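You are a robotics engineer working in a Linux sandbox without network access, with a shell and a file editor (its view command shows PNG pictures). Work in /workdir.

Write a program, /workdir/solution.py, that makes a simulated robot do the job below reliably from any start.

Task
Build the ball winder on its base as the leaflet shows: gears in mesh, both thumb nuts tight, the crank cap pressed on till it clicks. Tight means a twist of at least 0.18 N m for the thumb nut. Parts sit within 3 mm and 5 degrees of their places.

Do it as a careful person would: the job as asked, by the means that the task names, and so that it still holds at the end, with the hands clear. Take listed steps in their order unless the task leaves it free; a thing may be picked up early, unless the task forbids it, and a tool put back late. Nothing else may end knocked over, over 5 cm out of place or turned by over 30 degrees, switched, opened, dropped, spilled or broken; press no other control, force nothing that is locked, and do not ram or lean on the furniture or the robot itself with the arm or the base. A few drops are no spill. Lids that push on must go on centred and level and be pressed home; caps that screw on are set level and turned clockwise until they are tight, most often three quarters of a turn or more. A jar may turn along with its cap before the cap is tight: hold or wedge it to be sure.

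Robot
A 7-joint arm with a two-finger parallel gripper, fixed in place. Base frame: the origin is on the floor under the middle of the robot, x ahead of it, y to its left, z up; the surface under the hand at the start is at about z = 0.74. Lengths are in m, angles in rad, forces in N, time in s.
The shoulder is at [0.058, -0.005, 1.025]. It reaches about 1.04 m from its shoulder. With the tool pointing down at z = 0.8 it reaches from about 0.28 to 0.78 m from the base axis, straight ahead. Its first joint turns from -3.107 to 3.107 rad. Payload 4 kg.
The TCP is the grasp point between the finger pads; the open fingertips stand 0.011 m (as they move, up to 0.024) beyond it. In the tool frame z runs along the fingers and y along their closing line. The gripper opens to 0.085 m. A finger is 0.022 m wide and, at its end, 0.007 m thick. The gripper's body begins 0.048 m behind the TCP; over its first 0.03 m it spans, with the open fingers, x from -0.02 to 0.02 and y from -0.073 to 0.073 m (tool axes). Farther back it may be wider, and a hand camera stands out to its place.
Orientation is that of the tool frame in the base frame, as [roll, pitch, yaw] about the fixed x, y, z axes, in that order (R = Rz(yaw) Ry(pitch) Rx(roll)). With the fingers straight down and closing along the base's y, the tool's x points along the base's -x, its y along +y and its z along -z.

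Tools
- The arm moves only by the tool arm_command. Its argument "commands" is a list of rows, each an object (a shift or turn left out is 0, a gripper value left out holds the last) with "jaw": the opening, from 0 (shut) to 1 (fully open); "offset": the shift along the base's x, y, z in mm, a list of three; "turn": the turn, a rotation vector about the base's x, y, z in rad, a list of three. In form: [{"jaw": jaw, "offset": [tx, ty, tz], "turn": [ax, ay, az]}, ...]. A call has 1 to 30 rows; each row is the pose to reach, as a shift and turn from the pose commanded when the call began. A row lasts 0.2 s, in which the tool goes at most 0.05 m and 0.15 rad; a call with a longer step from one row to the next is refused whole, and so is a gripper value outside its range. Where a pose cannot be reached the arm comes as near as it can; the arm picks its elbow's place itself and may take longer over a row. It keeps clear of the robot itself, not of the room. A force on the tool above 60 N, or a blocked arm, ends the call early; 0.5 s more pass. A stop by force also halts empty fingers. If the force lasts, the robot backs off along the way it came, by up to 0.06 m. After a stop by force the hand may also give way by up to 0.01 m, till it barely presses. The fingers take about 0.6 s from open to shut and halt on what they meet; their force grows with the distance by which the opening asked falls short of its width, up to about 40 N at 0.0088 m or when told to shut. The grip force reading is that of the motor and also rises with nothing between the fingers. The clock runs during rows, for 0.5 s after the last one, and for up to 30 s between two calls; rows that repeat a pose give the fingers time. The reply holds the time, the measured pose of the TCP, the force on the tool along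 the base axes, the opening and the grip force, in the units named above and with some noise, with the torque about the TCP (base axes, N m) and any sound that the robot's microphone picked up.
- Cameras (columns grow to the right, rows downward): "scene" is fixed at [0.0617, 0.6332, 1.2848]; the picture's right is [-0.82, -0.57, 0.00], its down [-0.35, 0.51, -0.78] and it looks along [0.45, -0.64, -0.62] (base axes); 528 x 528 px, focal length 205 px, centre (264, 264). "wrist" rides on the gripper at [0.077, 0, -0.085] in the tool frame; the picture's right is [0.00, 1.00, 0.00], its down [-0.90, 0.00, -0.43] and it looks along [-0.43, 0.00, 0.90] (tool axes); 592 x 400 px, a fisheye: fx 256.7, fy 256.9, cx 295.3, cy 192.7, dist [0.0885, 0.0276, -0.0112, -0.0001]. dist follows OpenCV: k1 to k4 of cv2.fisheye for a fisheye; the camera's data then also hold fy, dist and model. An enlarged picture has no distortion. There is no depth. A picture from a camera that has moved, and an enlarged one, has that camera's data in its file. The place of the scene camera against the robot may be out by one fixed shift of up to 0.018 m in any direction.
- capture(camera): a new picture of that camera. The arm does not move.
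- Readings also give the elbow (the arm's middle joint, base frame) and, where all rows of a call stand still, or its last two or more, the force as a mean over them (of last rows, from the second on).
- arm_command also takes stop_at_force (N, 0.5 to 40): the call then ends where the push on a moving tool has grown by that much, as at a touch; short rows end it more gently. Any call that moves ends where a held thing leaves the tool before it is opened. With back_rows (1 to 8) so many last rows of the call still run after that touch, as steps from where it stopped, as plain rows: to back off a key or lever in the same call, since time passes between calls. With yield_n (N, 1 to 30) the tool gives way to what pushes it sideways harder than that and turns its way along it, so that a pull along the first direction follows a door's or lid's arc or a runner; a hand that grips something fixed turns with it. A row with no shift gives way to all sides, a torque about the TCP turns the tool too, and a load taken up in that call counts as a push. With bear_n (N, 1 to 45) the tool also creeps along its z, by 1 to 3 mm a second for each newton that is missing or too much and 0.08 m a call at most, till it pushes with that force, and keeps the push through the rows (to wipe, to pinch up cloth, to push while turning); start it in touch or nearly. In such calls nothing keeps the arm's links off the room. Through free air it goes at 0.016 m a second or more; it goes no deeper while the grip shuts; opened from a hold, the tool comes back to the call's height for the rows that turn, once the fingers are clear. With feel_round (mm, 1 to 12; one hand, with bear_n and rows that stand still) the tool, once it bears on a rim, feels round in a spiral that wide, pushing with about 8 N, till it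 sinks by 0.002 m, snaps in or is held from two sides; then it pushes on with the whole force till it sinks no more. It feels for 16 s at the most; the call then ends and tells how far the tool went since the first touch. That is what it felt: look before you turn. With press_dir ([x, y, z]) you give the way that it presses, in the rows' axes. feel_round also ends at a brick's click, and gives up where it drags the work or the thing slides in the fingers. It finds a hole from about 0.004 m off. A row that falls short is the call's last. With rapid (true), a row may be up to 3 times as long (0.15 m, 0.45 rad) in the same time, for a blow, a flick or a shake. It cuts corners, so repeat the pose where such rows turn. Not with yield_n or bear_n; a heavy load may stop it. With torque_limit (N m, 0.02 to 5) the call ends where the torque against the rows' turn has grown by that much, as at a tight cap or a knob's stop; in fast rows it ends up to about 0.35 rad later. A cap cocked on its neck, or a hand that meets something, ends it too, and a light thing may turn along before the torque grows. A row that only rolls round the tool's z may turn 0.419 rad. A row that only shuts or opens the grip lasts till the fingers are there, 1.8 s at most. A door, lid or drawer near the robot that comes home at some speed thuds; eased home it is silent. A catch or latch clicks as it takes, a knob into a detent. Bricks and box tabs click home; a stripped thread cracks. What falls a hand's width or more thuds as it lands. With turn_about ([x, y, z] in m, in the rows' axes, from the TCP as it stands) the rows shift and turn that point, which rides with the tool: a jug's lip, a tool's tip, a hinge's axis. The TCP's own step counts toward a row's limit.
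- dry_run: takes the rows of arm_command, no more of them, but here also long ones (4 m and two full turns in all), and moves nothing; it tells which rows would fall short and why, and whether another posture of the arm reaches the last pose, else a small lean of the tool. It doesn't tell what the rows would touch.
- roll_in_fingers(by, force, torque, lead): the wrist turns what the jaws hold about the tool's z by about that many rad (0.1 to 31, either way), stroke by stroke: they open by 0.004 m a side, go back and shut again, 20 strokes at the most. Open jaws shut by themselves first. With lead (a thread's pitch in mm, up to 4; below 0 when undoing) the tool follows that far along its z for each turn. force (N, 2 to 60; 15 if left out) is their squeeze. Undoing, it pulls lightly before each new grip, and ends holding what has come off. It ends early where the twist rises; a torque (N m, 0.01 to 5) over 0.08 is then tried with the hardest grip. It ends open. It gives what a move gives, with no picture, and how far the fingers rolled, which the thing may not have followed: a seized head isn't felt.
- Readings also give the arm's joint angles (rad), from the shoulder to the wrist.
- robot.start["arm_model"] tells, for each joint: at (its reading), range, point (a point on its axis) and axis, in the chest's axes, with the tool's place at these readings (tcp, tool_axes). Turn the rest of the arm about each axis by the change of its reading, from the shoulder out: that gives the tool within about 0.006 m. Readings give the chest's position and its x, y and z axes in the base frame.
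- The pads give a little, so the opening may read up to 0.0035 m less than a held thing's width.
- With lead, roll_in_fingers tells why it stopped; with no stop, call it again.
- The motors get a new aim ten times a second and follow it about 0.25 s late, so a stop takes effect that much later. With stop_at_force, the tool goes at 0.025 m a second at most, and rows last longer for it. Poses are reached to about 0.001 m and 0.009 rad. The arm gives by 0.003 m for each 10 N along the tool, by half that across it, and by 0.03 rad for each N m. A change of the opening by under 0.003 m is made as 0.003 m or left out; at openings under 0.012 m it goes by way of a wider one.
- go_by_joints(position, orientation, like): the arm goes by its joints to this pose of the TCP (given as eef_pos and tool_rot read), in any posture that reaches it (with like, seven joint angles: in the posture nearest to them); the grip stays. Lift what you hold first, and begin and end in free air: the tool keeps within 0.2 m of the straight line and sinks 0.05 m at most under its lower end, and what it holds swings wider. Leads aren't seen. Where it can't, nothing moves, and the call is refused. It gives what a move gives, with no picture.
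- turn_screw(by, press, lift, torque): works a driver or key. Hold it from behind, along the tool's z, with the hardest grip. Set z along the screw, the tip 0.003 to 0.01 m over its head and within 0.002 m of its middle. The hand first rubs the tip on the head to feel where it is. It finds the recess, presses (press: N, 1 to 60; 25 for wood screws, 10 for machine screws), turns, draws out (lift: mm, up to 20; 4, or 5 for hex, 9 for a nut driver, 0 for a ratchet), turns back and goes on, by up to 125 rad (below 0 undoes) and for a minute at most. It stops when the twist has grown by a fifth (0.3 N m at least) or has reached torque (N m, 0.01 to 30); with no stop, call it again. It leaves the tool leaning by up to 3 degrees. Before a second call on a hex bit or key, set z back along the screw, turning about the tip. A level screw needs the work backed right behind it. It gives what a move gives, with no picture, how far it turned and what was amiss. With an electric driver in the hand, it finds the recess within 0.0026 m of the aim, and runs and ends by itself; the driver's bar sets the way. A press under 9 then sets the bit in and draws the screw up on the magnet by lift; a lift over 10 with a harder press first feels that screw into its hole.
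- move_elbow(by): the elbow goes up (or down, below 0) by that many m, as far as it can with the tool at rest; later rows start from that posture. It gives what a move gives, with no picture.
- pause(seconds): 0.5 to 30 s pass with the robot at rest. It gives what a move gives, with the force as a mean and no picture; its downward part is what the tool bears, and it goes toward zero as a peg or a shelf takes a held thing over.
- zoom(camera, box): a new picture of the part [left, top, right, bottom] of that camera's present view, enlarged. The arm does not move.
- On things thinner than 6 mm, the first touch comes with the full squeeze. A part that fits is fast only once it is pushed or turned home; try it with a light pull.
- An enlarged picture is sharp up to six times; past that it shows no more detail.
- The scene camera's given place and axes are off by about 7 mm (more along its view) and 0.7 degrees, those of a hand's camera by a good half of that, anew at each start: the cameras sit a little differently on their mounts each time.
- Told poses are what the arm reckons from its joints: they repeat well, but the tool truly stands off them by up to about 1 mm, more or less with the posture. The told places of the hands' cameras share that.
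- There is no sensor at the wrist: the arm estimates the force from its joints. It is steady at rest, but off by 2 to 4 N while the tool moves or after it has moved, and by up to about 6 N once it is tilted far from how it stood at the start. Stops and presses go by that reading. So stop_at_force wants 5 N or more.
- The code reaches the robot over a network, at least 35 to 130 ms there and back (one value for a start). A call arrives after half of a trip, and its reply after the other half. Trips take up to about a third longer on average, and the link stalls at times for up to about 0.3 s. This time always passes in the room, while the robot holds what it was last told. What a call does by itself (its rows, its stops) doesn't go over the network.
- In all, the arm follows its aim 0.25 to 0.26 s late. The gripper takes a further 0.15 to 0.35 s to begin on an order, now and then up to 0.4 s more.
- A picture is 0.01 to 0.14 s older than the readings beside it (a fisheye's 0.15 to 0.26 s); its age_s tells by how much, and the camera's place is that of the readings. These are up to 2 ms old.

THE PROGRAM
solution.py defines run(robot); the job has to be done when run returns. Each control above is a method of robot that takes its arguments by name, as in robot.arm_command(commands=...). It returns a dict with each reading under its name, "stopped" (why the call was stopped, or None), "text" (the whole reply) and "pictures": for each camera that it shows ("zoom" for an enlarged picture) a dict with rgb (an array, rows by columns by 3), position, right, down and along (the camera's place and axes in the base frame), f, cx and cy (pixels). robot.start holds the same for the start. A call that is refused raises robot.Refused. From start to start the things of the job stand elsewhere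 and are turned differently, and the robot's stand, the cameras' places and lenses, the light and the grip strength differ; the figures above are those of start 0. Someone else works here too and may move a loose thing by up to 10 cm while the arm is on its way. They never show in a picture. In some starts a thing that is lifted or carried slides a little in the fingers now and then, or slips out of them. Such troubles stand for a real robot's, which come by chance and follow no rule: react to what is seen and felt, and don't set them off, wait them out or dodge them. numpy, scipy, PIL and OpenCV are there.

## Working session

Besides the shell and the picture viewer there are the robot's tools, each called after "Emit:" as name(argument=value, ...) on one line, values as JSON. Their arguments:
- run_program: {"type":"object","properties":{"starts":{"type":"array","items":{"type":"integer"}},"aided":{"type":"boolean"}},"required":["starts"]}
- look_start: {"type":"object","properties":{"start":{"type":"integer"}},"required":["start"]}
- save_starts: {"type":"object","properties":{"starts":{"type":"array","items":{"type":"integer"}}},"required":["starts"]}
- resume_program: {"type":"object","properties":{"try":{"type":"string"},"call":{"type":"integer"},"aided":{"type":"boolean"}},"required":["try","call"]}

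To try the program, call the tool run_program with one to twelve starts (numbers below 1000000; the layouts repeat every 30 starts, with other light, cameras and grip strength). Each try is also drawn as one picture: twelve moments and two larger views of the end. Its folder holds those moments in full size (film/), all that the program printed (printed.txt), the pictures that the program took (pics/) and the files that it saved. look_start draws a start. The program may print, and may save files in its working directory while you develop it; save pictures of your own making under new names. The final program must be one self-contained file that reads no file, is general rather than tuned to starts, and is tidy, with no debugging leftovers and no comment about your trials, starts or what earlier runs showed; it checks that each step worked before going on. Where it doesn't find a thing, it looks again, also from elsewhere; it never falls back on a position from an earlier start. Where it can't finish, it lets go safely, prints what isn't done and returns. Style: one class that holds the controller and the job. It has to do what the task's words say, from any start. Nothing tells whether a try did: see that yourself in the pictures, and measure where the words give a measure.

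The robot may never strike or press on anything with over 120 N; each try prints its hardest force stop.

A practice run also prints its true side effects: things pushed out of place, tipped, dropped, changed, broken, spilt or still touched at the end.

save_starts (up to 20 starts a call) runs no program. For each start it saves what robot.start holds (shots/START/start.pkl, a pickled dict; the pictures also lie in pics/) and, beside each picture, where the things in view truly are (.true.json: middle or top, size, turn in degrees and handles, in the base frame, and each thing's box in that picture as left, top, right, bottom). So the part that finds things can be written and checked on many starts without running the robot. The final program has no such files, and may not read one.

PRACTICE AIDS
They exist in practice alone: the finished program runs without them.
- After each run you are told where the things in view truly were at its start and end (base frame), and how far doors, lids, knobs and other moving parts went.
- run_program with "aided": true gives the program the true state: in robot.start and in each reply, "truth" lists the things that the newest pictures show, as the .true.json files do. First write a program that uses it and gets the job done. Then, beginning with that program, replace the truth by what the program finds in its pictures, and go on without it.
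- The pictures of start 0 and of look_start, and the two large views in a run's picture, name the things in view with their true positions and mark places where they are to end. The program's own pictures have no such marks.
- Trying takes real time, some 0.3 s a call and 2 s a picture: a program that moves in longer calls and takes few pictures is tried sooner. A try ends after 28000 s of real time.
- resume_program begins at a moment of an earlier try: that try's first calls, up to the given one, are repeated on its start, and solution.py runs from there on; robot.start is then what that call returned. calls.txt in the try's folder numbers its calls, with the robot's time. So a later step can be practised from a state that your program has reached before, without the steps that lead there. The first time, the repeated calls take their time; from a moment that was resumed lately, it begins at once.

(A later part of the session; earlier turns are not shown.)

```bash
cd /workdir && cat src/b_vision.py
```

```text
# ---------------------------------------------------------------- pictures

def make_view(picture, mount, opening):
    """A picture of the hand's camera, with the pose of the tool and of the camera on its true mount."""
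    told = pose(1000 * np.asarray(picture["position"]))
    told[:3, :3] = Rotation.from_matrix(np.column_stack([picture[k] for k in ("right", "down", "along")])).as_matrix()
    tool = told @ inv(TOLD_MOUNT)
    rgb = picture["rgb"].astype(np.float32)
    return Record(rgb=rgb, tone=cv2.GaussianBlur(np.log(rgb + 25), (0, 0), 0.9), tool=tool, camera=tool @ mount,
                  opening=opening, lens=lens_of(picture), size=rgb.shape[1::-1], edge_maps=None, finger_margin=0.8 if mount is not TOLD_MOUNT else 5)


def lens_of(picture):
    return Record(focal=np.array([picture["f"], picture.get("fy", picture["f"])]),
                  centre=np.array([picture["cx"], picture["cy"]]), bend=picture.get("dist"))


def bent(lens, angle):
    return angle * np.polyval([*lens.bend[::-1], 1], angle * angle)


def to_pixels(lens, q):
    """Pixels of points given in the camera's frame."""
    if lens.bend is None:
        return q[..., :2] / np.maximum(q[..., 2:], 1e-3) * lens.focal + lens.centre
    r = np.hypot(q[..., 0], q[..., 1]) + 1e-9
    angle = np.minimum(np.arctan2(r, q[..., 2]), 1.45)
    return q[..., :2] * (bent(lens, angle) / r)[..., None] * lens.focal + lens.centre


def project(view, points):
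    return to_pixels(view.lens, apply(inv(view.camera), points))


def on_level(view, pixel, z):
    """The point at height z that a pixel shows, or None above the horizon."""
    d = (np.asarray(pixel) - view.lens.centre) / view.lens.focal
    ray = np.array([*d, 1.0])
    if view.lens.bend is not None:
        angles = np.linspace(0, 1.45, 300)
        angle = np.interp(norm(d), bent(view.lens, angles), angles)
        ray = np.array([*(d / (norm(d) + 1e-9) * np.sin(angle)), np.cos(angle)])
    ray, eye = view.camera[:3, :3] @ ray, view.camera[:3, 3]
    return eye + ray * (z - eye[2]) / ray[2] if ray[2] < -0.25 * norm(ray) else None


def in_frame(view, pixels, margin=4):
    return ((pixels > margin) & (pixels < np.array(view.size) - margin)).all(axis=-1)


def grown(mask, by):
    return cv2.dilate(mask.astype(np.uint8), cv2.getStructuringElement(cv2.MORPH_ELLIPSE, (2 * by + 1,) * 2)) > 0


def stencil(view, hulls, T):
    """The pixels that convex pieces at the pose T cover."""
    mask = np.zeros(view.size[::-1], np.uint8)
    for hull in hulls:
        pixels = np.clip(project(view, apply(T, hull)), -2000, 2000)
        cv2.fillConvexPoly(mask, cv2.convexHull(np.round(8 * pixels).astype(np.int32)), 1, shift=3)
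    return mask > 0


def cover_of(view, solids, T):
    return stencil(view, [skin([s], 15.0) for s in solids], T)


# ---------------------------------------------------------------- finding things by colour and outline

def sort_colours(view):
    """Masks of the kit's colours, judged against the table nearby; 'open' is what can be judged."""
    log = np.log(cv2.GaussianBlur(view.rgb, (0, 0), 0.6) + 8)
    red, blue, light = log[..., 0] - log[..., 1], log[..., 2] - log[..., 1], log[..., 1]
    free = ~grown(cover_of(view, finger_solids(view.opening) + PALM, view.tool), 6)
    if view.lens.bend is not None:
        v, u = np.indices(light.shape)
        free &= np.hypot(u - view.lens.centre[0], v - view.lens.centre[1]) < 315
    greenness = -(red + blue)
    lit = free & (light > 3.8)
    greenish = lit & (greenness > 0.75 * np.percentile(greenness[lit], 90)) & (red < 0)
    if not greenish.any():
        greenish = lit
    table = lit & (np.hypot(red - np.median(red[greenish]), blue - np.median(blue[greenish])) < 0.08)

    def against_table(x):
        sums = cv2.resize(np.dstack([x * table, table]).astype(np.float32), None, fx=1 / 8, fy=1 / 8, interpolation=cv2.INTER_AREA)
        sums = cv2.GaussianBlur(sums, (0, 0), 4) + 0.002 * sums.mean(axis=(0, 1)) + 1e-9
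        return x - cv2.resize(sums[..., 0] / sums[..., 1], view.size)

    red, blue, light = against_table(red), against_table(blue), against_table(light)
    table = free & (np.hypot(red, blue) < 0.09)
    solid = cv2.morphologyEx(table.astype(np.uint8), cv2.MORPH_OPEN, np.ones((7, 7), np.uint8))
    count, labels, stats, _ = cv2.connectedComponentsWithStats(solid)
    areas = stats[1:, cv2.CC_STAT_AREA]
    top = np.zeros_like(solid)
    if count > 1:
        wide = np.isin(labels, 1 + np.flatnonzero(areas > 0.05 * areas.max()))
        cv2.fillConvexPoly(top, cv2.convexHull(cv2.findNonZero(wide.astype(np.uint8))), 1)
    slate = (red > 0.02) & (red < 0.25) & (blue > 0.07) & (blue > red - 0.01) & (blue < 0.4)
    cream = (red > 0.09) & (red < 0.3) & (blue > -0.12) & (blue < 0.17) & (light > -0.6) & ~slate
    return {"free": free, "open": free & (top > 0), "table": table, "dark": (red < 0.45) & (blue < 0.32) & (light < -0.62),
            "slate": slate, "cream": cream, "warm": (red > 0.3) & (blue < 0.3) | (red > 0.22) & (blue < -0.06),
            "grey": slate & (light > -0.85), "white": cream & (blue > -0.06) & (light > -0.12),
            "black": (red < 0.3) & (blue < 0.32) & ((red > 0.07) & (blue > 0.05) & (light < -0.2)
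                                                   | (red > -0.05) & (blue > 0.03) & (light < -0.6)),
            "red": (red > 0.3) & (blue > -0.3 - 0.1 * red) & ((red > 0.5) | (light > -0.1)),
            "yellow": (red > 0.14) & (red < 0.7) & (blue < -0.24),
            "blue": (red < -0.08) & (blue > 0.28),
            "green": (red < -0.2) & (blue < 0.02)}


def match_outline(view, colours, kind, T, reach):
    """Slides a part's outline over its colour, up to reach pixels. Gives a score up to 1 and the pose."""
    form = SHAPES[kind]
    inner = stencil(view, form.painted, T)
    if inner.sum() < 12:
        return -1.0, T
    band = int(np.clip(np.sqrt(inner.sum()) / 8, 2, 6))
    x, y, w, h = cv2.boundingRect(inner.astype(np.uint8))
    pad = band + 1 + reach

    def cut(mask, margin):
        return np.pad(mask, pad)[y + pad - margin:y + h + pad + margin, x + pad - margin:x + w + pad + margin]

    inner = cut(inner, band + 1)
    outer = grown(inner, band + 1) & ~grown(inner, 1)

    def share(mask, area):
        window = cut(mask & colours["open"], pad).astype(np.float32)
        return cv2.matchTemplate(window, area.astype(np.float32), cv2.TM_CCORR) / area.sum()

    colour = colours[form.colour]
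    seen_in, seen_out = share(colours["open"], inner), share(colours["open"], outer)
    score = share(colour, inner) / (seen_in + 0.02) - share(colour, outer) / (seen_out + 0.02)
    score *= np.minimum(1, 0.45 + 0.7 * seen_in) * np.minimum(1, 0.4 + 1.2 * share(colours["table"], outer) / (seen_out + 0.02))
    row, column = np.unravel_index(score.argmax(), score.shape)
    middle = apply(T, form.middle)
    found = on_level(view, project(view, middle) + (column - reach, row - reach), middle[2])
    return (-1.0, T) if found is None else (float(score.max()), nudged(T, found - middle))


def find_outlines(view, colours, kind, stances, turns):
    """All places where a part may be, in any of the stances (poses at the origin) and turns: (score, pose)."""
    form = SHAPES[kind]
    mask = (colours[form.colour] & colours["open"]).astype(np.uint8)
    mask = cv2.morphologyEx(mask, cv2.MORPH_OPEN, np.ones((3, 3), np.uint8))
    _, _, stats, centres = cv2.connectedComponentsWithStats(cv2.morphologyEx(mask, cv2.MORPH_CLOSE, np.ones((3, 3), np.uint8)))
    step, found = 2 * PI / turns, []
    for (_, _, w, h, area), centre in zip(stats[1:], centres[1:]):
        options = []
        for stance in stances:
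            middle = on_level(view, centre, apply(stance, form.middle)[2])
            if middle is None or area < 10:
                continue
            poses = [nudged(stance, turn=(0, 0, k * step)) for k in range(turns)]
            poses = [nudged(T, middle - apply(T, form.middle)) for T in poses]
            expected = stencil(view, form.painted, poses[0]).sum()
            if 0.25 * expected < area < 4 * expected:
                reach = 3 + max(w, h) // 3
                options += [match_outline(view, colours, kind, T, reach) for T in poses]
        if options:
            score, T = max(options, key=lambda o: o[0])
            for fine in (step / 2, step / 4, step / 8) if turns > 1 else (0,):
                middle = apply(T, form.middle)
                poses = [nudged(T, turn=(0, 0, a)) for a in {-fine, 0, fine}]
                score, T = max((match_outline(view, colours, kind, nudged(P, middle - apply(P, form.middle)), 4)
                                for P in poses), key=lambda o: o[0])
            found.append((score, T))
    return sorted(found, key=lambda o: -o[0])


def find_parts(view, colours, known, kinds):
    """The standing parts that a view shows outside the known things, and the pixels that show bare table."""
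    colours = dict(colours, open=colours["open"].copy())
    for thing in known:
        colours["open"] &= ~grown(stencil(view, SHAPES[thing.kind].hulls, thing.pose), 2)
    bare, found = colours["open"] & colours["table"], []
    for group in (["plate"], ["cone"], ["large", "crank"], ["middle", "nut"], ["small"], ["guide"], ["spacer", "cap"]):
        options = []
        for kind in set(group) & set(kinds):
            stance = pose((0, 0, TABLE + (REST_HEIGHT if kind == "plate" else 0)))
            turns = 36 if kind == "plate" else 16 if kind == "crank" else 1
            options += [(score, kind, T) for score, T in find_outlines(view, colours, kind, [stance], turns)]
        taken = np.zeros_like(bare)
        for score, kind, T in sorted(options, key=lambda o: -o[0]):
            cover = stencil(view, SHAPES[kind].hulls, T)
            if score > 0.35 and (cover & taken).sum() < 0.4 * cover.sum():
                found.append(loose_part(kind, T, score))
                taken |= grown(cover | (kind == "plate") & stencil(view, SHAPES["rest"].hulls, T @ pose((0, 0, -REST_HEIGHT))), 2)
        colours["open"] &= ~taken
    return found, bare


# ---------------------------------------------------------------- fitting a part's edges

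def blockers_near(T, things):
    """What may hide a part at T, as (solids, pose, margin)."""
    return [(SHAPES[t.kind].solids, t.pose, -0.3) for t in things if SHAPES[t.kind].solids and norm((t.pose - T)[:2, 3]) < 160]


def visible_edges(view, form, T, blockers):
    """A part's edges that the view shows past the fingers and the blockers, in the part's frame."""
    eye = view.camera[:3, 3]
    edges = np.vstack(form.edges(apply(inv(T), eye)))
    edges = edges[in_frame(view, project(view, apply(T, edges[:, :3])))]
    for solids, B, margin in [(form.opaque, T, -0.25), (finger_solids(view.opening) + PALM, view.tool, view.finger_margin)] + blockers:
        edges = edges[~hidden(solids, apply(inv(B) @ T, edges[:, :3]), apply(inv(B), eye), margin)]
    return edges


def pixels_and_normals(view, T, edges):
    pixels = project(view, apply(T, edges[:, :3]))
    along = project(view, apply(T, edges[:, :3] + 0.1 * edges[:, 3:])) - pixels
    return pixels, along[:, ::-1] * (1, -1) / (norm(along, axis=1, keepdims=True) + 1e-9)


def contrast_across(view, pixels, normals, reach):
    """The contrast along each normal, every half pixel out to reach."""
    offsets = np.arange(-reach - 1, reach + 1.25, 0.5)
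    profile = 0
    for side in (-1.5, 0, 1.5):
        places = (pixels + side * normals[:, ::-1] * (1, -1))[:, None] + normals[:, None] * offsets[:, None]
        profile = profile + cv2.remap(view.tone, places.astype(np.float32), None, cv2.INTER_LINEAR,
                                      borderMode=cv2.BORDER_REPLICATE)
    return offsets[2:-2], norm(profile[:, 4:] - profile[:, :-4], axis=2) / 6


def pair_edges(view, T, edges, reach):
    """For each edge point the picture's edge nearby: its pixel, its normal and a weight (0 for none)."""
    pixels, normals = pixels_and_normals(view, T, edges)
    offsets, contrast = contrast_across(view, pixels, normals, reach)
    before, here, after = contrast[:, :-2], contrast[:, 1:-1], contrast[:, 2:]
    merit = ((here >= before) & (here > after) & (here > 0.012)) * np.sqrt(here) * np.exp(-(offsets[1:-1] / reach) ** 2)
    best = (np.arange(len(edges)), merit.argmax(axis=1))
    a, b, c = before[best], here[best], after[best]
    shift = offsets[1:-1][best[1]] + 0.25 * np.clip((a - c) / np.minimum(a - 2 * b + c, -1e-9), -1, 1)
    return pixels + normals * shift[:, None], normals, (merit[best] > 0) * np.minimum(b / 0.05, 1)


def solve(misfit, x, sigma, weights, scale):
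    """One robust Gauss-Newton step on x, which a prior of width sigma draws to zero."""
    at_x = misfit(x)
    slopes = np.column_stack([(misfit(x + 0.01 * s) - at_x) / 0.01 for s in np.diag(sigma)])
    step = np.zeros(len(x))
    for k in range(8):
        w = 0.25 * weights / (1 + ((at_x + slopes @ step) / (scale * (3 if k < 2 else 1))) ** 2) ** 2
        step = -np.linalg.solve(slopes.T @ (slopes * w[:, None]) + np.eye(len(x)), slopes.T @ (w * at_x) + x / sigma)
    return x + step * sigma


def edge_maps(view):
    """For each of twelve directions, how much the picture looks like an edge across it."""
    if view.edge_maps is None:
        du, dv = (cv2.Sobel(view.tone, cv2.CV_32F, *order, scale=0.125) for order in ((1, 0), (0, 1)))
        uu, uv, vv = (du * du).sum(axis=2), (du * dv).sum(axis=2), (dv * dv).sum(axis=2)
        maps = []
        for c, s in ((np.float32(np.cos(a)), np.float32(np.sin(a))) for a in np.arange(12) * PI / 12):
            contrast = np.sqrt(np.maximum(c * c * uu + 2 * c * s * uv + s * s * vv, 0))
            merit = contrast / (contrast + 0.03)
            maps.append(merit - 0.5 * cv2.blur(merit, (11, 11)))
        view.edge_maps = np.array(maps)
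    return view.edge_maps


def search_edges(view, form, poses, shifts, blockers):
    """The pose, out of poses and shifts of them, whose edges meet most contrast. Gives (score, pose)."""
    best = (-1.0, poses[0])
    far = (shifts ** 2).sum(axis=1)
    for T in poses:
        edges = visible_edges(view, form, T, blockers)
        if len(edges) < 20:
            continue
        points = apply(T, edges[:, :3])
        pixels, normals = pixels_and_normals(view, T, edges)
        slopes = np.array([project(view, points + axis) - pixels for axis in np.eye(3)])
        u, v = (np.clip(pixels[:, k] + 0.5 + shifts @ slopes[..., k], 0, view.size[k] - 1).astype(int) for k in (0, 1))
        directions = np.round(np.arctan2(normals[:, 1], normals[:, 0]) * 12 / PI).astype(int) % 12
        scores = edge_maps(view)[directions, v, u].sum(axis=1) / (len(edges) + 10) - 0.04 * far / (far.max() + 1e-9)
        if scores.max() > best[0]:
            best = (float(scores.max()), nudged(T, shifts[scores.argmax()]))
    return best


def locate(view, form, poses, shifts, sigma, blockers, axes=np.eye(3)):
    """Searches and then fits a part's edges. Gives (share of edges met, pose)."""
    _, T = search_edges(view, form, poses, shifts, blockers)
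    sigma = np.multiply(sigma, [1, 1, 1, 1, 1, form.period is not None])
    share, T = fit_edges([view], form, T, sigma, blockers, axes)
    if form.teeth and form.period == PI / 2:
        by_teeth = [T @ upright((0, 0, 0), 2 * PI * k / form.teeth) for k in range(form.teeth // 4)]
        share, T = fit_edges([view], form, search_edges(view, form, by_teeth, np.zeros((1, 3)), blockers)[1], sigma, blockers, axes)
    return share, T


def grid(step, *spans):
    """Shifts on a grid; each span is a vector out to which it goes both ways."""
    lines = [np.linspace(-1, 1, 2 * int(np.ceil(norm(s) / step)) + 1) for s in spans]
    return np.stack(np.meshgrid(*lines), axis=-1).reshape(-1, len(spans)) @ np.array(spans, float)


def misses(pairs, places):
    """How far across them the edge points of some pairs fall from the pictures' edges; places: the part in each camera's frame."""
    return np.concatenate([((to_pixels(view.lens, apply(T, edges[:, :3])) - targets) * normals).sum(axis=1)
                           for (view, edges, targets, normals, _), T in zip(pairs, places)])


def fit_edges(views, form, T, sigma, blockers, axes=np.eye(3), reaches=(4, 3, 2, 2)):
    """Refines a pose; sigma bounds its shift and turn along axes. Gives (share of edges met, pose)."""
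    sigma, x = np.maximum(sigma, 1e-5), np.zeros(6)

    def placed(x):
        return nudged(T, axes @ x[:3], axes @ x[3:])

    def misfit(x):
        return misses(pairs, [inv(pair[0].camera) @ placed(x) for pair in pairs])

    for reach in reaches:
        seen = [(view, visible_edges(view, form, placed(x), blockers)) for view in views]
        pairs = [(view, edges, *pair_edges(view, placed(x), edges, reach)) for view, edges in seen if len(edges) >= 20]
        if not pairs:
            return 0.0, T
        weights = np.concatenate([pair[-1] for pair in pairs])
        x = solve(misfit, x, sigma, weights, 0.35 * reach)
    return float(np.mean((abs(misfit(x)) < 1) & (weights > 0))), placed(x)


def fit_mount(views, bases):
    """The camera's true mount and the base's pose, from views with the base's pose as each shows it."""
    middle = np.array([*np.mean([T[:2, 3] for T in bases], axis=0), TABLE + BASE_HEIGHT])
    heading = np.angle(sum(np.exp(1j * yaw_of(T)) for T in bases))
    x, sigma = np.zeros(10), np.array([5, 5, 5, 0.01, 0.01, 0.01, 10, 10, 0.5, 0.05])

    def unpack(x):
        return nudged(TOLD_MOUNT, x[:3], x[3:6]), upright(middle + x[6:9], heading + x[9])

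    for number, reach in enumerate((2, 2, 6, 4, 3, 2, 2)):
        pairs = []
        for view, base in zip(views, bases):
            if number > 1:
                view.camera, base = view.tool @ unpack(x)[0], unpack(x)[1]
            edges = visible_edges(view, SHAPES["base"], base, [])
            pairs.append((view, edges, *pair_edges(view, base, edges, reach)))

        def misfit(x):
            mount, base = unpack(x)
            return misses(pairs, [inv(view.tool @ mount) @ base for view in views])

        weights = np.concatenate([pair[-1] for pair in pairs])
        x = solve(misfit, x, sigma, weights, 20 if number == 0 else 0.35 * reach)
    return (float(np.mean((abs(misfit(x)) < 1) & (weights > 0))), *unpack(x))


# ---------------------------------------------------------------- parts that lie anyhow

def clues(view, colours, kind, known):
    """How much each pixel speaks for a stray part of this kind, from -1 to 1; the known things may hide or mimic it."""
    colour = SHAPES[kind].colour
    own = colours[{"plate": "slate", "cone": "cream", "crank": "warm"}.get(kind, colour)]
    mimics = {"crank": ("red", "yellow")}.get(kind, (colour,))
    covers = [stencil(view, SHAPES[thing.kind].hulls, thing.pose) for thing in known]
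    if colour == "black":
        own = own & (colours["dark"] | ~grown(np.any(covers, axis=0), 3))
    weights = np.where(own, 1, -1).astype(np.float32)
    for thing, cover in zip(known, covers):
        form, near = SHAPES[thing.kind], grown(cover, 3)
        if thing.kind != "base":
            weights[near & ~own] = -0.3
        if thing.kind == "plate" and kind == "cone":
            weights[~grown(~cover, 3) & own] = 1
        if form.colour in mimics or form.colour == "any":
            weights[near & (own | (form.colour == "any"))] = 0
        elif thing.kind == "crank" and colour == "yellow":
            weights[grown(stencil(view, form.hulls[len(form.painted):], thing.pose), 3) & own] = 0
    return weights * colours["free"]


def find_strays(view, colours, kind, known):
    """Entries for the patches of a kind's colour that no known thing accounts for."""
    form, found = SHAPES[kind], []
    mask = ((clues(view, colours, kind, known) > 0) & colours["open"]).astype(np.uint8)
    _, _, stats, centres = cv2.connectedComponentsWithStats(cv2.morphologyEx(mask, cv2.MORPH_OPEN, np.ones((3, 3), np.uint8)))
    for area, centre in zip(stats[1:, cv2.CC_STAT_AREA], centres[1:]):
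        point = on_level(view, centre, TABLE + 25)
        if point is not None and area > 20:
            T = pose((*(point - form.middle)[:2], TABLE))
            ratio = area / (stencil(view, form.painted, T).sum() + 1)
            if 0.15 < ratio < 3:
                found.append(loose_part(kind, T, 0.25 + 0.3 * min(ratio, 1 / ratio)))
    return found


def carve(views, maps, point, reach):
    """The lump of space near a point that the maps of clues agree on, as points; None if there is none."""
    step = reach / 24
    cells = np.stack(np.meshgrid(*[np.arange(-24, 25) * step] * 2, np.arange(2, 110, step)), axis=-1) + (*point[:2], TABLE)
    votes = sum(ndimage.map_coordinates(m, np.moveaxis(project(v, cells), -1, 0)[::-1], order=0) for v, m in zip(views, maps))
    votes = ndimage.minimum_filter(votes, 2)
    for least in (2.3, 1.5, 0.9):
        labels, count = ndimage.label(votes > least)
        lumps = [cells[labels == k + 1] for k in np.argsort(-np.bincount(labels.ravel())[1:])[:3]]
        if count and len(lumps[0]) > 15:
            return max(lumps, key=lambda lump: len(lump) / (1 + (norm((lump.mean(axis=0) - point)[:2]) / 30) ** 2))
    return None


def window_on(view, weights, lump, radius):
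    """A small copy of a map of clues round a lump, as a view of its own; only the clues on the lump count."""
    middle, size = lump.mean(axis=0), 128
    scale = size * norm(middle - view.camera[:3, 3]) / (view.lens.focal[0] * (3 * radius + 16))
    offset = size / 2 - scale * project(view, middle)
    weights = cv2.warpAffine(cv2.GaussianBlur(weights, (0, 0), 0.4 / scale), np.column_stack([scale * np.eye(2), offset]), (size, size))
    lens = Record(focal=scale * view.lens.focal, centre=scale * view.lens.centre + offset, bend=view.lens.bend)
    window = Record(camera=view.camera, lens=lens, size=(size, size))
    window.weights = np.where(grown(stencil(window, [lump], pose()), 12), weights, np.minimum(weights, 0))
    return window


POSE_STEPS = np.vstack([sign * np.diag([4, 4, 4, 0.2, 0.2, 0.2]) for sign in (1, -1)])


def stepped(T, middle, step):
    """T shifted, and turned about its middle."""
    return nudged(T @ pose(middle), step[:3], step[3:]) @ pose(-middle)


def climb(merit, T, middle):
    """Moves a pose in ever smaller steps while its merit grows. Gives (merit, pose)."""
    best = merit(T)
    for size in (1, 0.5, 0.25, 0.12):
        for _ in range(5):
            before = best
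            for step in size * POSE_STEPS:
                trial = stepped(T, middle, step)
                best, T = max((best, T), (merit(trial) - 1e-4, trial), key=lambda f: f[0])
            if best < before + 0.003:
                break
    return best, T


def fit_anyhow(views, kind, point, known):
    """The pose of a part near a point, however it lies, from its outline and edges in several views. Gives (score, pose)."""
    form = SHAPES[kind]
    maps = [clues(view, sort_colours(view), kind, known) for view in views]
    lump = carve(views, maps, point, 45 + form.radius)
    if lump is None:
        return 0.0, pose(point)
    middle, windows = lump.mean(axis=0), [window_on(view, m, lump, form.radius) for view, m in zip(views, maps)]
    area = sum(np.maximum(window.weights, 0).sum() for window in windows)
    near = [(SHAPES[t.kind].solids, t.pose, -0.3) for t in known if SHAPES[t.kind].solids
            and gap_to(SHAPES[t.kind].solids, apply(inv(t.pose), middle)) < form.radius + 25]
    probes, hulls = form.skin[::len(form.skin) // 150 + 1], form.hulls if kind == "crank" else form.painted
    anchors = [np.vstack(hulls).mean(axis=0)] + {"cone": [(0, 0, z) for z in (0, 40, 75)], "crank": [form.middle]}.get(kind, [])

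    def outline(T, free=0.5):
        """How well the outline fits; a part that stands free leans only as it can rest."""
        covers = [stencil(window, hulls, T) for window in windows]
        odd = min(25, *(abs(lean_of(T) / DEG - lean) for lean in [0, 180] + LEANS[kind][1]))
        return sum(w.weights[c].sum() for w, c in zip(windows, covers)) / max(area, 0.4 * np.sum(covers), 1) - 0.008 * free * odd

    def merit(T):
        room = min([9] + [gap_to(solids, apply(inv(B) @ T, probes)).min() for solids, B, _ in near])
        gap = min(room, apply(T, form.skin)[:, 2].min() - TABLE)
        return outline(T, np.interp(room, (2, 6), (0.2, 1))) - 0.025 * max(abs(gap) - 0.7, 0)

    def refined(T):
        for reaches in ((9, 6, 4), (4, 3, 2)):
            share, T = fit_edges(views, form, T, np.array([3, 3, 3, 0.1, 0.1, 0.1]), near, reaches=reaches)
        say('  fit', round(merit(T), 2), round(share, 2), apply(T, (0, 0, form.height / 2)), round(lean_of(T) / DEG), round(np.arctan2(T[1, 2], T[0, 2]) / DEG))
        return 0.5 * (merit(T) + share), T

    starts, picked = [], []
    for k in range(90):
        lean, spins = np.arccos(1 - k / 44.5), 12 if form.period == 2 * PI else 1
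        if lean < MOST_LEAN.get(kind, 181) * DEG:
            starts += [pose(middle, lean * np.array([np.cos(2.4 * k), np.sin(2.4 * k), 0])) @ upright((0, 0, 0), spin * PI / 6)
                       @ inv(pose(anchor)) for spin in range(spins) for anchor in anchors]
    for T in sorted(starts, key=outline, reverse=True):
        if len(picked) < 10 and all(T[:3, 2] @ P[:3, 2] < 0.8 or form.period == 2 * PI and T[:3, 0] @ P[:3, 0] < 0.8 for P in picked):
            picked.append(T)
    climbed = sorted((climb(merit, T, form.middle) for T in picked), key=lambda f: -f[0])
    best = max((refined(T) for value, T in climbed if value > climbed[0][0] - 0.2), key=lambda f: f[0])
    return max([best] + [refined(stepped(best[1], form.middle, step)) for step in 0.7 * POSE_STEPS if best[0] > 0.3], key=lambda f: f[0])
```

```bash
cd /workdir && sed -n 1,400p src/c_job.py
```

```text
# ---------------------------------------------------------------- the job

class WinderBuilder:
    def __init__(self, robot):
        self.robot = robot
        self.reading = robot.start
        self.lens = lens_of(robot.start["pictures"]["wrist"])
        self.mount = TOLD_MOUNT
        self.aim = make_view(robot.start["pictures"]["wrist"], self.mount, FULL_OPENING).tool
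        self.base = None
        self.fixed, self.loose, self.mistakes, self.taken_from = [], [], [], []
        self.mounted, self.fumbled = {}, set()
        self.load = None
        self.clicked = False
        self.mishaps = (RuntimeError, ValueError, robot.Refused)

    # ------------------------------------------------------------ moving

    def read(self, reading):
        """Takes in the reply to a move; notices a click, and a load that has gone."""
        self.reading = reading
        self.clicked |= any(row.startswith("heard") and ("snap" in row or "click" in row) for row in reading["text"].splitlines())
        if self.load is not None and ("left the tool" in str(reading["stopped"]) or self.opening() < max(self.load.width - 4, 1)):
            kind, self.load, self.aim = self.load.kind, None, self.measured()
            raise RuntimeError(f"the {kind} has slipped out of the fingers")

    def measured(self):
        turn = Rotation.from_euler("xyz", self.reading["tool_rot"]).as_rotvec()
        return pose(1000 * np.asarray(self.reading["eef_pos"]), turn)

    def opening(self):
        return 1000 * self.reading["gripper_width"]

    def follow(self, path, opening=None, step=40.0, settle=2, **options):
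        """Moves the tool through the poses of path. Tells whether it got to the end."""
        poses = [T for A, B in zip([self.aim] + path, path) for T in between(A, B, step)] + path[-1:] * settle
        while poses:
            count = 30 if max(norm(turn_between(self.aim, T)) for T in poses[:30]) < 2.9 else 20
            part, poses = poses[:count], poses[count:]
            jaw = {} if opening is None else {"jaw": float(np.clip(opening / FULL_OPENING, 0, 1))}
            rows = [{"offset": (T[:3, 3] - self.aim[:3, 3]).tolist(), "turn": turn_between(self.aim, T).tolist(), **jaw}
                    for T in part]
            self.read(self.robot.arm_command(commands=rows, **options))
            self.aim, got = part[-1], self.measured()
            if self.reading["stopped"] or norm(got[:3, 3] - self.aim[:3, 3]) > 12:
                self.aim = got
                return False
        return True

    def polar(self):
        """The tool's polar figures, with the roll counted the way the last joint is wound."""
        figures, joint = to_polar(self.aim), self.reading["joint angles"][-1]
        if abs(figures[3]) > ROLL_LIMIT:
            figures[3] = joint + wrap(figures[3] - joint)
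        return figures

    def go(self, path, opening=None, **options):
        """Follows a path through free air."""
        if not self.follow(path, opening, **options):
            raise RuntimeError(f"the arm stopped on its way: {self.reading['stopped']}")

    def untangle(self):
        """Brings the arm back to its plain posture, high over open table, if the shoulder or the wrist has flipped."""
        joints, (_, bearing, _, roll, _, _) = self.reading["joint angles"], to_polar(self.aim)
        if abs(wrap(joints[0] - bearing)) > PI / 2 or abs(wrap(joints[4])) > PI / 2:
            self.rise(max(TABLE + 260 - self.aim[2, 3], 0))
            self.follow(swing(to_polar(self.aim), np.array([470, bearing, TABLE + 260, roll, 0, 0])))
            like = [float(bearing), 0.5, 0.0, 1.5, 0.0, 1.1, float(np.clip(to_polar(self.aim)[3], -2.8, 2.8))]
            self.read(self.robot.go_by_joints(position=self.reading["eef_pos"], orientation=self.reading["tool_rot"], like=like))
            say('joints', joints, self.reading["joint angles"])
            self.aim = self.measured()

    def raise_elbow(self):
        """Brings the elbow up if the upper arm has rolled, which keeps the joints off their ends."""
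        if abs(self.reading["joint angles"][2]) > 0.25:
            self.read(self.robot.move_elbow(by=0.2))
            self.aim = self.measured()

    def set_jaws(self, opening):
        self.follow([self.aim], opening)

    def shift(self, by, turn=0.0, **options):
        return self.follow([nudged(self.aim, by, (0, 0, turn))], **options)

    def gaps(self, T, opening, things):
        """How far the hand at T stays from the table and from each thing nearby."""
        solids, frame = hand_solids(opening), inv(T)
        clouds = [apply(frame @ thing.pose, SHAPES[thing.kind].skin) for thing in things]
        clouds = [p[(p[:, 2] < 35) & (abs(p[:, 0]) < np.where(p[:, 2] > -48, 30, 120)) & (abs(p[:, 1]) < 90)] for p in clouds]
        return np.array([lowest_point(solids, T) - TABLE] + [gap_to(solids, p).min() for p in clouds if len(p)])

    def travel(self, target, opening=None):
        """Goes to the target, or as low over it as is safe, across everything on the table. A load is carried low and gently."""
        points, floor, step = skin(hand_solids(max(self.opening(), opening or 0)), 10.0), TABLE + CLEAR_HEIGHT, 30.0
        if self.load is not None:
            points, floor, step = np.vstack([points, apply(self.load.hold, SHAPES[self.load.kind].skin)]), TABLE, 20.0
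        a, b = self.polar(), to_polar(target)
        clear = skyline(self.fixed + self.loose, 12 if self.load is None or self.load.direct else 20)
        routes = []
        for inner in (900, 560, 480, 400):
            corners = [np.array([min(f[0], limit), f[1], floor, *f[3:]]) for f, limit in ((a, 999), (a, inner), (b, inner), (b, 999))]
            route = np.array(corners[:1] + [f for g, h in zip(corners, corners[1:]) if norm(h - g) > 1e-3 for f in stages(g, h, step)])
            for figures, _ in product(route, range(2)):
                placed = apply(within_reach(from_polar(*figures)), points)
                figures[2] += max((np.maximum(clear(placed), TABLE + CARRY_HEIGHT) - placed[:, 2]).max(), 0)
            routes.append(route)
            if route[:, 2].max() < max(route[[0, -1], 2].max(), TABLE + 210) + 1:
                break
        route = min(routes, key=lambda r: r[:, 2].max() + 2 * len(r))
        route[0, 2], route[-1, 2] = max(route[0, 2], a[2]), max(route[-1, 2], b[2])
        apart = np.maximum(abs(np.subtract.outer(range(len(route)), range(len(route)))) - 1, 0)
        heights = (route[:, 2] - step * apart).max(axis=1)
        end, route[:, 2] = route[-1].copy(), heights
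        up = swing(a, route[0], step) if route[0, 2] > a[2] + 1 else []
        down = swing(route[-1], end, step) if route[-1, 2] > end[2] + 1 else []
        self.go(up + [within_reach(from_polar(*figures)) for figures in route] + down, opening, step=1.5 * step)

    def glide(self, target, **options):
        self.go([within_reach(T) for T in between(self.aim, target, 25)], **options)

    def rise(self, by):
        self.glide(nudged(self.aim, by * UP))

    # ------------------------------------------------------------ looking

    def view_of(self, picture):
        view = make_view(picture, self.mount, self.opening())
        self.aim = nudged(self.aim, 0.5 * (view.tool - self.aim)[:3, 3], 0.5 * turn_between(self.aim, view.tool))
        return view

    def capture(self):
        return self.view_of(self.robot.capture(camera="wrist")["pictures"]["wrist"])

    def zoom(self, points, least=100):
        """An enlarged picture of the points."""
        pixels = to_pixels(self.lens, apply(inv(self.aim @ self.mount), points))
        low, high = np.clip([pixels.min(axis=0), pixels.max(axis=0)], 0, (592, 400))
        half = int(np.clip((high - low).max() / 2 + 10, least / 2, 190))
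        u, v = np.clip((low + high) / 2, half, (592 - half, 400 - half)).astype(int).tolist()
        return self.view_of(self.robot.zoom(camera="wrist", box=[u - half, v - half, u + half, v + half])["pictures"]["zoom"])

    def zoom_on(self, kind, T):
        return self.zoom(apply(T, SHAPES[kind].skin))

    def zoom_under(self, kind, T):
        """An enlarged picture of a part and of what lies under it."""
        points = apply(T, SHAPES[kind].skin)
        return self.zoom(np.vstack([points, points - 45 * UP]), 200)

    def look_down(self, radius, bearing):
        """A picture from high above; further out, the hand is higher and leans outward."""
        height, tilt = np.interp(radius, (420, 660), (225, 255)), np.interp(radius, (420, 660), (8, 20))
        self.untangle()
        self.go(swing(self.polar(), np.array([radius, bearing, TABLE + height, 0, tilt * DEG, 0])), FULL_OPENING)
        self.raise_elbow()
        return self.capture()

    def hover(self, point, aside=0.0):
        """Brings the camera over a point, or aside of it."""
        radius, bearing = to_polar(pose(point))[:2]
        tilt = np.interp(radius, (600, 900), (0, 35)) * DEG
        self.travel(from_polar(max(radius - 130 * np.tan(tilt), 330), bearing + aside / radius, TABLE, 0, tilt), FULL_OPENING)

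    def calibrate(self, guess):
        """Measures the base from several sides, which also tells how the camera sits on the hand."""
        views, bases = [], []
        for x, height, roll in ((0, 220, 0), (90, 135, 45), (-90, 135, 135), (0, 220, 145), (90, 135, -135), (-90, 135, -45)):
            radius, bearing = to_polar(guess @ pose((x, 0, 0)))[:2]
            self.go(swing(self.polar(), np.array([radius, bearing, TABLE + height, roll * DEG, 0, 0])))
            view = self.zoom_on("base", guess)
            turns = np.arange(-2, 2.1) if bases else np.add.outer((0, 180), np.arange(-5, 5.1)).ravel()
            share, T = locate(view, SHAPES["base"], turned(guess, turns * DEG), grid(1.2, (24, 0, 0), (0, 24, 0)),
                              [3, 3, 5, 0.01, 0.01, 0.02], [])
            share, T = locate(view, SHAPES["base"], [nudged(T, z * UP) for z in range(-9, 10, 3)], grid(0.6, (4, 0, 0), (0, 4, 0)),
                              [3, 3, 5, 0.01, 0.01, 0.02], [])
            say('base', round(share, 2), T[:3, 3])
            if not bases:
                if share < 0.5:
                    return False
                guess = upright((*T[:2, 3], TABLE + BASE_HEIGHT), yaw_of(T))
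            views.append(view)
            bases.append(T)
        share, self.mount, self.base = fit_mount(views, bases)
        say('mount', share, self.mount[:3, 3] - TOLD_MOUNT[:3, 3], 1000 * turn_between(TOLD_MOUNT, self.mount), self.base[:3, 3], yaw_of(self.base))
        self.rise(120)
        return share > 0.6

    def find_base(self):
        stance = [pose((0, 0, TABLE + BASE_HEIGHT))]
        for bearing in (0, -45, 45, -90, 90, -20, 20):
            view = self.look_down(500, bearing * DEG)
            for score, guess in find_outlines(view, sort_colours(view), "base", stance, 36)[:1]:
                if score > 0.7 and self.calibrate(guess):
                    self.fixed.append(Record(kind="base", pose=self.base))
                    return
        raise LookupError("the base was not found")

    def find_leaflet(self):
        """The leaflet stands behind the base; the hand has to keep clear of it."""
        guess = self.base @ pose((0, 190, -BASE_HEIGHT))
        for radius in (660, 600, 540):
            view = self.look_down(radius, to_polar(self.base)[1])
            score, T = search_edges(view, SHAPES["leaflet"], turned(guess, np.arange(-10, 10.1) * DEG), grid(2.5, (90, 0, 0), (0, 70, 0)), [])
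            if score > 0.4:
                self.fixed.append(Record(kind="leaflet", pose=T))
                self.note(view)
                return

    def survey(self, variant=0):
        """Looks over the whole table from two arcs; each variant from other places."""
        middle = to_polar(self.base)[1] + (0, 14, -14)[variant % 3] * DEG
        near, far = ((410, 660), (470, 700), (380, 600))[variant % 3]
        self.rise(max(TABLE + 200 - self.aim[2, 3], 0))
        for radius, offset in ((far, 0), (far, 33), (near, 36), (near, 0), (near, -36), (far, -33))[0 if self.mounted or variant else 1:]:
            self.note(self.look_down(radius, middle + offset * DEG))
        say('map', [(t.kind, t.pose[:2, 3].round().tolist(), round(t.score, 2)) for t in self.loose])

    def note(self, view):
        """Brings the list of loose parts up to date with what a view shows."""
        wanted = [kind for kind, pin, _ in STEPS if (kind, pin) not in self.mounted]
        colours = sort_colours(view)
        found, bare = find_parts(view, colours, self.fixed, wanted)
        found += find_strays(view, colours, wanted[0], self.fixed + [t for t in self.loose + found if t.sure or t.score > 0.6])
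        for thing in found:
            thing.score *= 0.4 ** sum(kind in alike(thing.kind) and norm(p - thing.pose[:2, 3]) < 25 for kind, p in self.mistakes)
        found = [t for t in found if t.score > 0.15 and to_polar(t.pose)[0] > 250]
        kept = []
        for old in self.loose:
            cover = stencil(view, SHAPES[old.kind].painted, old.pose)
            if cover.sum() < 12 or bare[cover].mean() < 0.75:
                old.score *= 0.99
                kept.append(old)
        self.loose = []
        for thing in sorted(kept + found, key=lambda t: -t.score - t.sure):
            room = sum(map(wanted.count, alike(thing.kind))) - sum(t.kind in alike(thing.kind) for t in self.loose)
            if room > 0 and not any(overlap(thing, other) for other in self.loose):
                self.loose.append(thing)

    def examine(self, thing):
        """Measures a standing part from close by, which also tells a spacer from the cap. Tells whether it fits."""
        view = self.zoom_on(thing.kind, thing.pose)
        blockers = blockers_near(thing.pose, [t for t in self.fixed + self.loose if t is not thing])
        fits = []
        for kind in alike(thing.kind):
            poses = turned(thing.pose, np.multiply(TURNS_TO_TRY.get(kind, [0]), DEG))
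            fits.append((*locate(view, SHAPES[kind], poses, grid(0.4, (12, 0, 0), (0, 12, 0)), [2, 2, 0, 0, 0, 0.1], blockers), kind))
        share, T, kind = max(fits, key=lambda f: f[0])
        say('examine', kind, [round(f[0], 2) for f in fits], T[:3, 3], round(yaw_of(T) / DEG, 1), 'moved', (T - thing.pose)[:2, 3])
        if share < GOOD_SHARE[kind] - 0.15 * thing.measured:
            return False
        thing.kind, thing.pose, thing.sure = kind, T, True
        return True

    def measure(self, thing):
        """Measures a part that may lie anyhow, from three sides. Tells whether it is there."""
        point, views = apply(thing.pose, SHAPES[thing.kind].middle), []
        for aside in (140, -140, 0):
            self.hover(point, aside)
            views.append(self.zoom(point + (SHAPES[thing.kind].radius + 25) * np.vstack([np.eye(3), -np.eye(3)]), 200))
        known = [t for t in self.fixed + self.loose if t is not thing]
        say('measure', thing.kind, point)
        score, T, kind = max(((*fit_anyhow(views, kind, point, known), kind) for kind in alike(thing.kind)), key=lambda f: f[0])
        say('measured', kind, round(score, 2), T[:3, 3], round(lean_of(T) / DEG), round(yaw_of(T) / DEG))
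        if score < 0.4:
            self.mistakes.append((thing.kind, thing.pose[:2, 3]))
            self.forget(thing)
            return False
        thing.kind, thing.pose, thing.sure, thing.measured = kind, T, True, True
        for level in (TABLE, TABLE + REST_HEIGHT) if kind == "plate" else (TABLE,):
            if lean_of(T) < (3 if kind == "plate" else 15) * DEG and abs(T[2, 3] - level) < 3:
                thing.pose = upright((*apply(T, SHAPES[kind].middle * UP)[:2], level), yaw_of(T))
                self.examine(thing)
        self.fixed = [t for t in self.fixed if t.kind != "rest" or not overlap(thing, t)]
        return True

    def forget(self, thing):
        self.loose = [t for t in self.loose if t is not thing]

    # ------------------------------------------------------------ planning grips

    def goals(self, kind, pin, height):
        """The poses in which a part may sit in its place, the leaflet's own first."""
        x, y = PINS[pin][:2] if pin else (0, 0)
        seat = self.base @ pose((x, y, height))
        if kind == "plate":
            return [seat]
        if kind == "guide":
            return turned(seat, (PI / 2, -PI / 2))
        if kind == "large":
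            return turned(seat, np.arange(4) * PI / 2)
        if kind == "crank":
            square = wrap(yaw_of(self.mounted["large", "large"].pose) - yaw_of(seat), PI / 2)
            return turned(seat, [square - PI / 2])
        if kind in AXLES:
            driver = AXLES[AXLES.index(kind) - 1]
            phase = wrap((yaw_of(self.mounted[driver, driver].pose) - yaw_of(seat) - PI) * SHAPES[driver].teeth)
            return turned(seat, (PI - phase + 2 * PI * np.arange(SHAPES[kind].teeth)) / SHAPES[kind].teeth)
        return turned(seat, np.arange(24) * PI / 12)

    def crowding(self, T, opening, things):
        """A cost that grows as the hand comes near things on its way down to T; infinite where it would touch."""
        if not reachable(T):
            return np.inf
        gaps = self.gaps(T, opening, things)
        if gaps.min() < 1.1 or any(self.gaps(within_reach(backed(T, by)), opening, things).min() < 1.5 for by in (20, 45, 80)):
            return np.inf
        return (np.maximum(9 - gaps, 0) ** 2).sum() + 2 * to_polar(T)[3] ** 2

    def best_goal(self, grip, width, goals, things):
        things = [t for t in things if norm((t.pose - goals[0])[:2, 3]) < 150 + SHAPES[t.kind].radius]
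        costs = [self.crowding(goal @ grip, width + 10, things) for goal in goals]
        return min(costs), goals[int(np.argmin(costs))]

    def grips(self, thing, holds, stances):
        """The ways to take a part as it lies that the arm can reach: (awkwardness, the tool's pose in the part's frame, width)."""
        for hold in holds:
            headings = [heading for heading in hold.headings if abs((thing.pose @ grip_pose(hold, heading))[2, 1]) < 0.85]
            for heading, (tilt, cant, aside) in product(headings, stances):
                grip = grip_pose(hold, heading, tilt * DEG, cant * DEG, aside)
                T, span = thing.pose @ grip, hold.width * np.array([np.cos(cant * DEG), abs(np.sin(cant * DEG))])
                if T[2, 2] < -0.5 and abs(T[2, 1]) < 0.6 and reachable(T):
                    roll, lean, slant = abs(to_polar(T)[3:])
                    cost = (lean * (0.5 + roll) + 3 * slant) / DEG + 3 * abs(aside) + abs(hold.point[0]) + 2 * abs(cant)
                    cost += 40 * (thing.kind == "crank" and heading == 0)
                    for depth in hold.depths:
                        deeper = grip @ pose((0, 0, depth + max(span[1] / 2 - 2.5, 0)))
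                        if lowest_point(finger_solids(hold.width)[::5], thing.pose @ deeper) > TABLE + 0.7:
                            yield cost + 6 * (hold.depths[0] - depth), deeper, span[0] + span[1] / 8

    def best_grip(self, thing, options, goals=None):
        """The grip that has most room at the part, and at one of the goals if there are any; None if there is none."""
        others, best = [t for t in self.fixed + self.loose if t is not thing], None

        def passes(T, opening):
            return gap_to(hand_solids(opening), apply(inv(T) @ thing.pose, SHAPES[thing.kind].skin)).min() > 0.8

        for awkwardness, grip, width in sorted(options, key=lambda o: o[0]):
            if best is not None and awkwardness > min(best.cost, best.awkwardness + 30):
                break
            T = thing.pose @ grip
            for spare in (12, 6) if passes(T, width + 4) and self.gaps(T, width, others).min() > 0.3 else ():
                cost = awkwardness + 3 * (12 - spare) + self.crowding(T, width + spare, others)
                if cost < (np.inf if best is None else best.cost) and all(passes(backed(T, by), width + spare) for by in (0, 15, 35)):
                    cost += self.best_goal(grip, width, goals, others)[0] if goals else 0
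                    if cost < (np.inf if best is None else best.cost):
                        best = Record(cost=cost, awkwardness=awkwardness, grip=grip, width=width, opening=width + spare, direct=bool(goals))
        return best

    def plan_grip(self, thing, goals):
        """A grip with which a part can go straight to its place; else one to fetch it nearer or stand it up; else None."""
        kind, plate = thing.kind, thing.kind == "plate"
        if stands(thing.pose) or plate or on_pin(thing, goals[0]) and kind in ("nut", "cap"):
            plan = self.best_grip(thing, self.grips(thing, HOLDS[kind] if plate else HOLDS[kind][:1], MOUNTING.get(kind, STRAIGHT)), goals)
            if plan:
                return plan
        options = self.grips(thing, HOLDS[kind], FETCHING_PLATE if plate else FETCHING)
        rests = ((cost, grip, width, rest_for(kind, grip)) for cost, grip, width in options)
        return self.best_grip(thing, [(cost + 4 * rest[0] / DEG, grip, width) for cost, grip, width, rest in rests if rest])

    # ------------------------------------------------------------ taking and putting

    def approach(self, kind, goals):
        """Brings the hand over a loose part of this kind, and measures the part."""
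        surveys = 0
        for _ in range(9):
            options = [t for t in self.loose if t.kind == kind or t.kind in alike(kind) and not t.sure]
            if not options:
                if surveys == 3:
                    break
                self.survey(surveys)
                surveys += 1
                continue
            self.untangle()
            thing = min(options, key=lambda t: (t.kind != kind, stands(t.pose), to_polar(t.pose)[0]))
            plan = self.plan_grip(thing, goals) if stands(thing.pose) else None
            if plan:
                self.travel(thing.pose @ plan.grip, FULL_OPENING)
            else:
                self.hover(apply(thing.pose, SHAPES[thing.kind].middle))
            self.note(self.capture())
            for seen in [t for t in self.loose if t.kind in alike(kind) and norm((t.pose - thing.pose)[:2, 3]) < 25][:1]:
                plain = stands(seen.pose) and not any(overlap(seen, t) for t in self.fixed if SHAPES[t.kind].solids)
                if (plain and kind not in self.fumbled and self.examine(seen) or self.measure(seen)) and seen.kind == kind:
                    return seen
        raise LookupError(f"no {kind} was found")

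    def take(self, thing, plan, goal):
        """Grips a part, and looks how it sits in the fingers."""
        kind, form, target = thing.kind, SHAPES[thing.kind], thing.pose @ plan.grip
        say('take', kind, to_polar(target) / [1, DEG, 1, DEG, DEG, DEG], plan.opening, plan.direct, round(plan.cost))
        ready = backed(target, np.clip(apply(thing.pose, form.skin)[:, 2].max() + 40 - target[2, 3], 30, 80))
        self.travel(ready, plan.opening)
        self.glide(ready, settle=0)
        if not self.follow([target], stop_at_force=8):
            raise RuntimeError(f"the fingers met something at the {kind}")
        self.set_jaws(0)
        say('width', self.opening(), self.reading['grip_force'])
        widths = [plan.width] + [hold.width for hold in HOLDS[kind] if not plan.direct]
```

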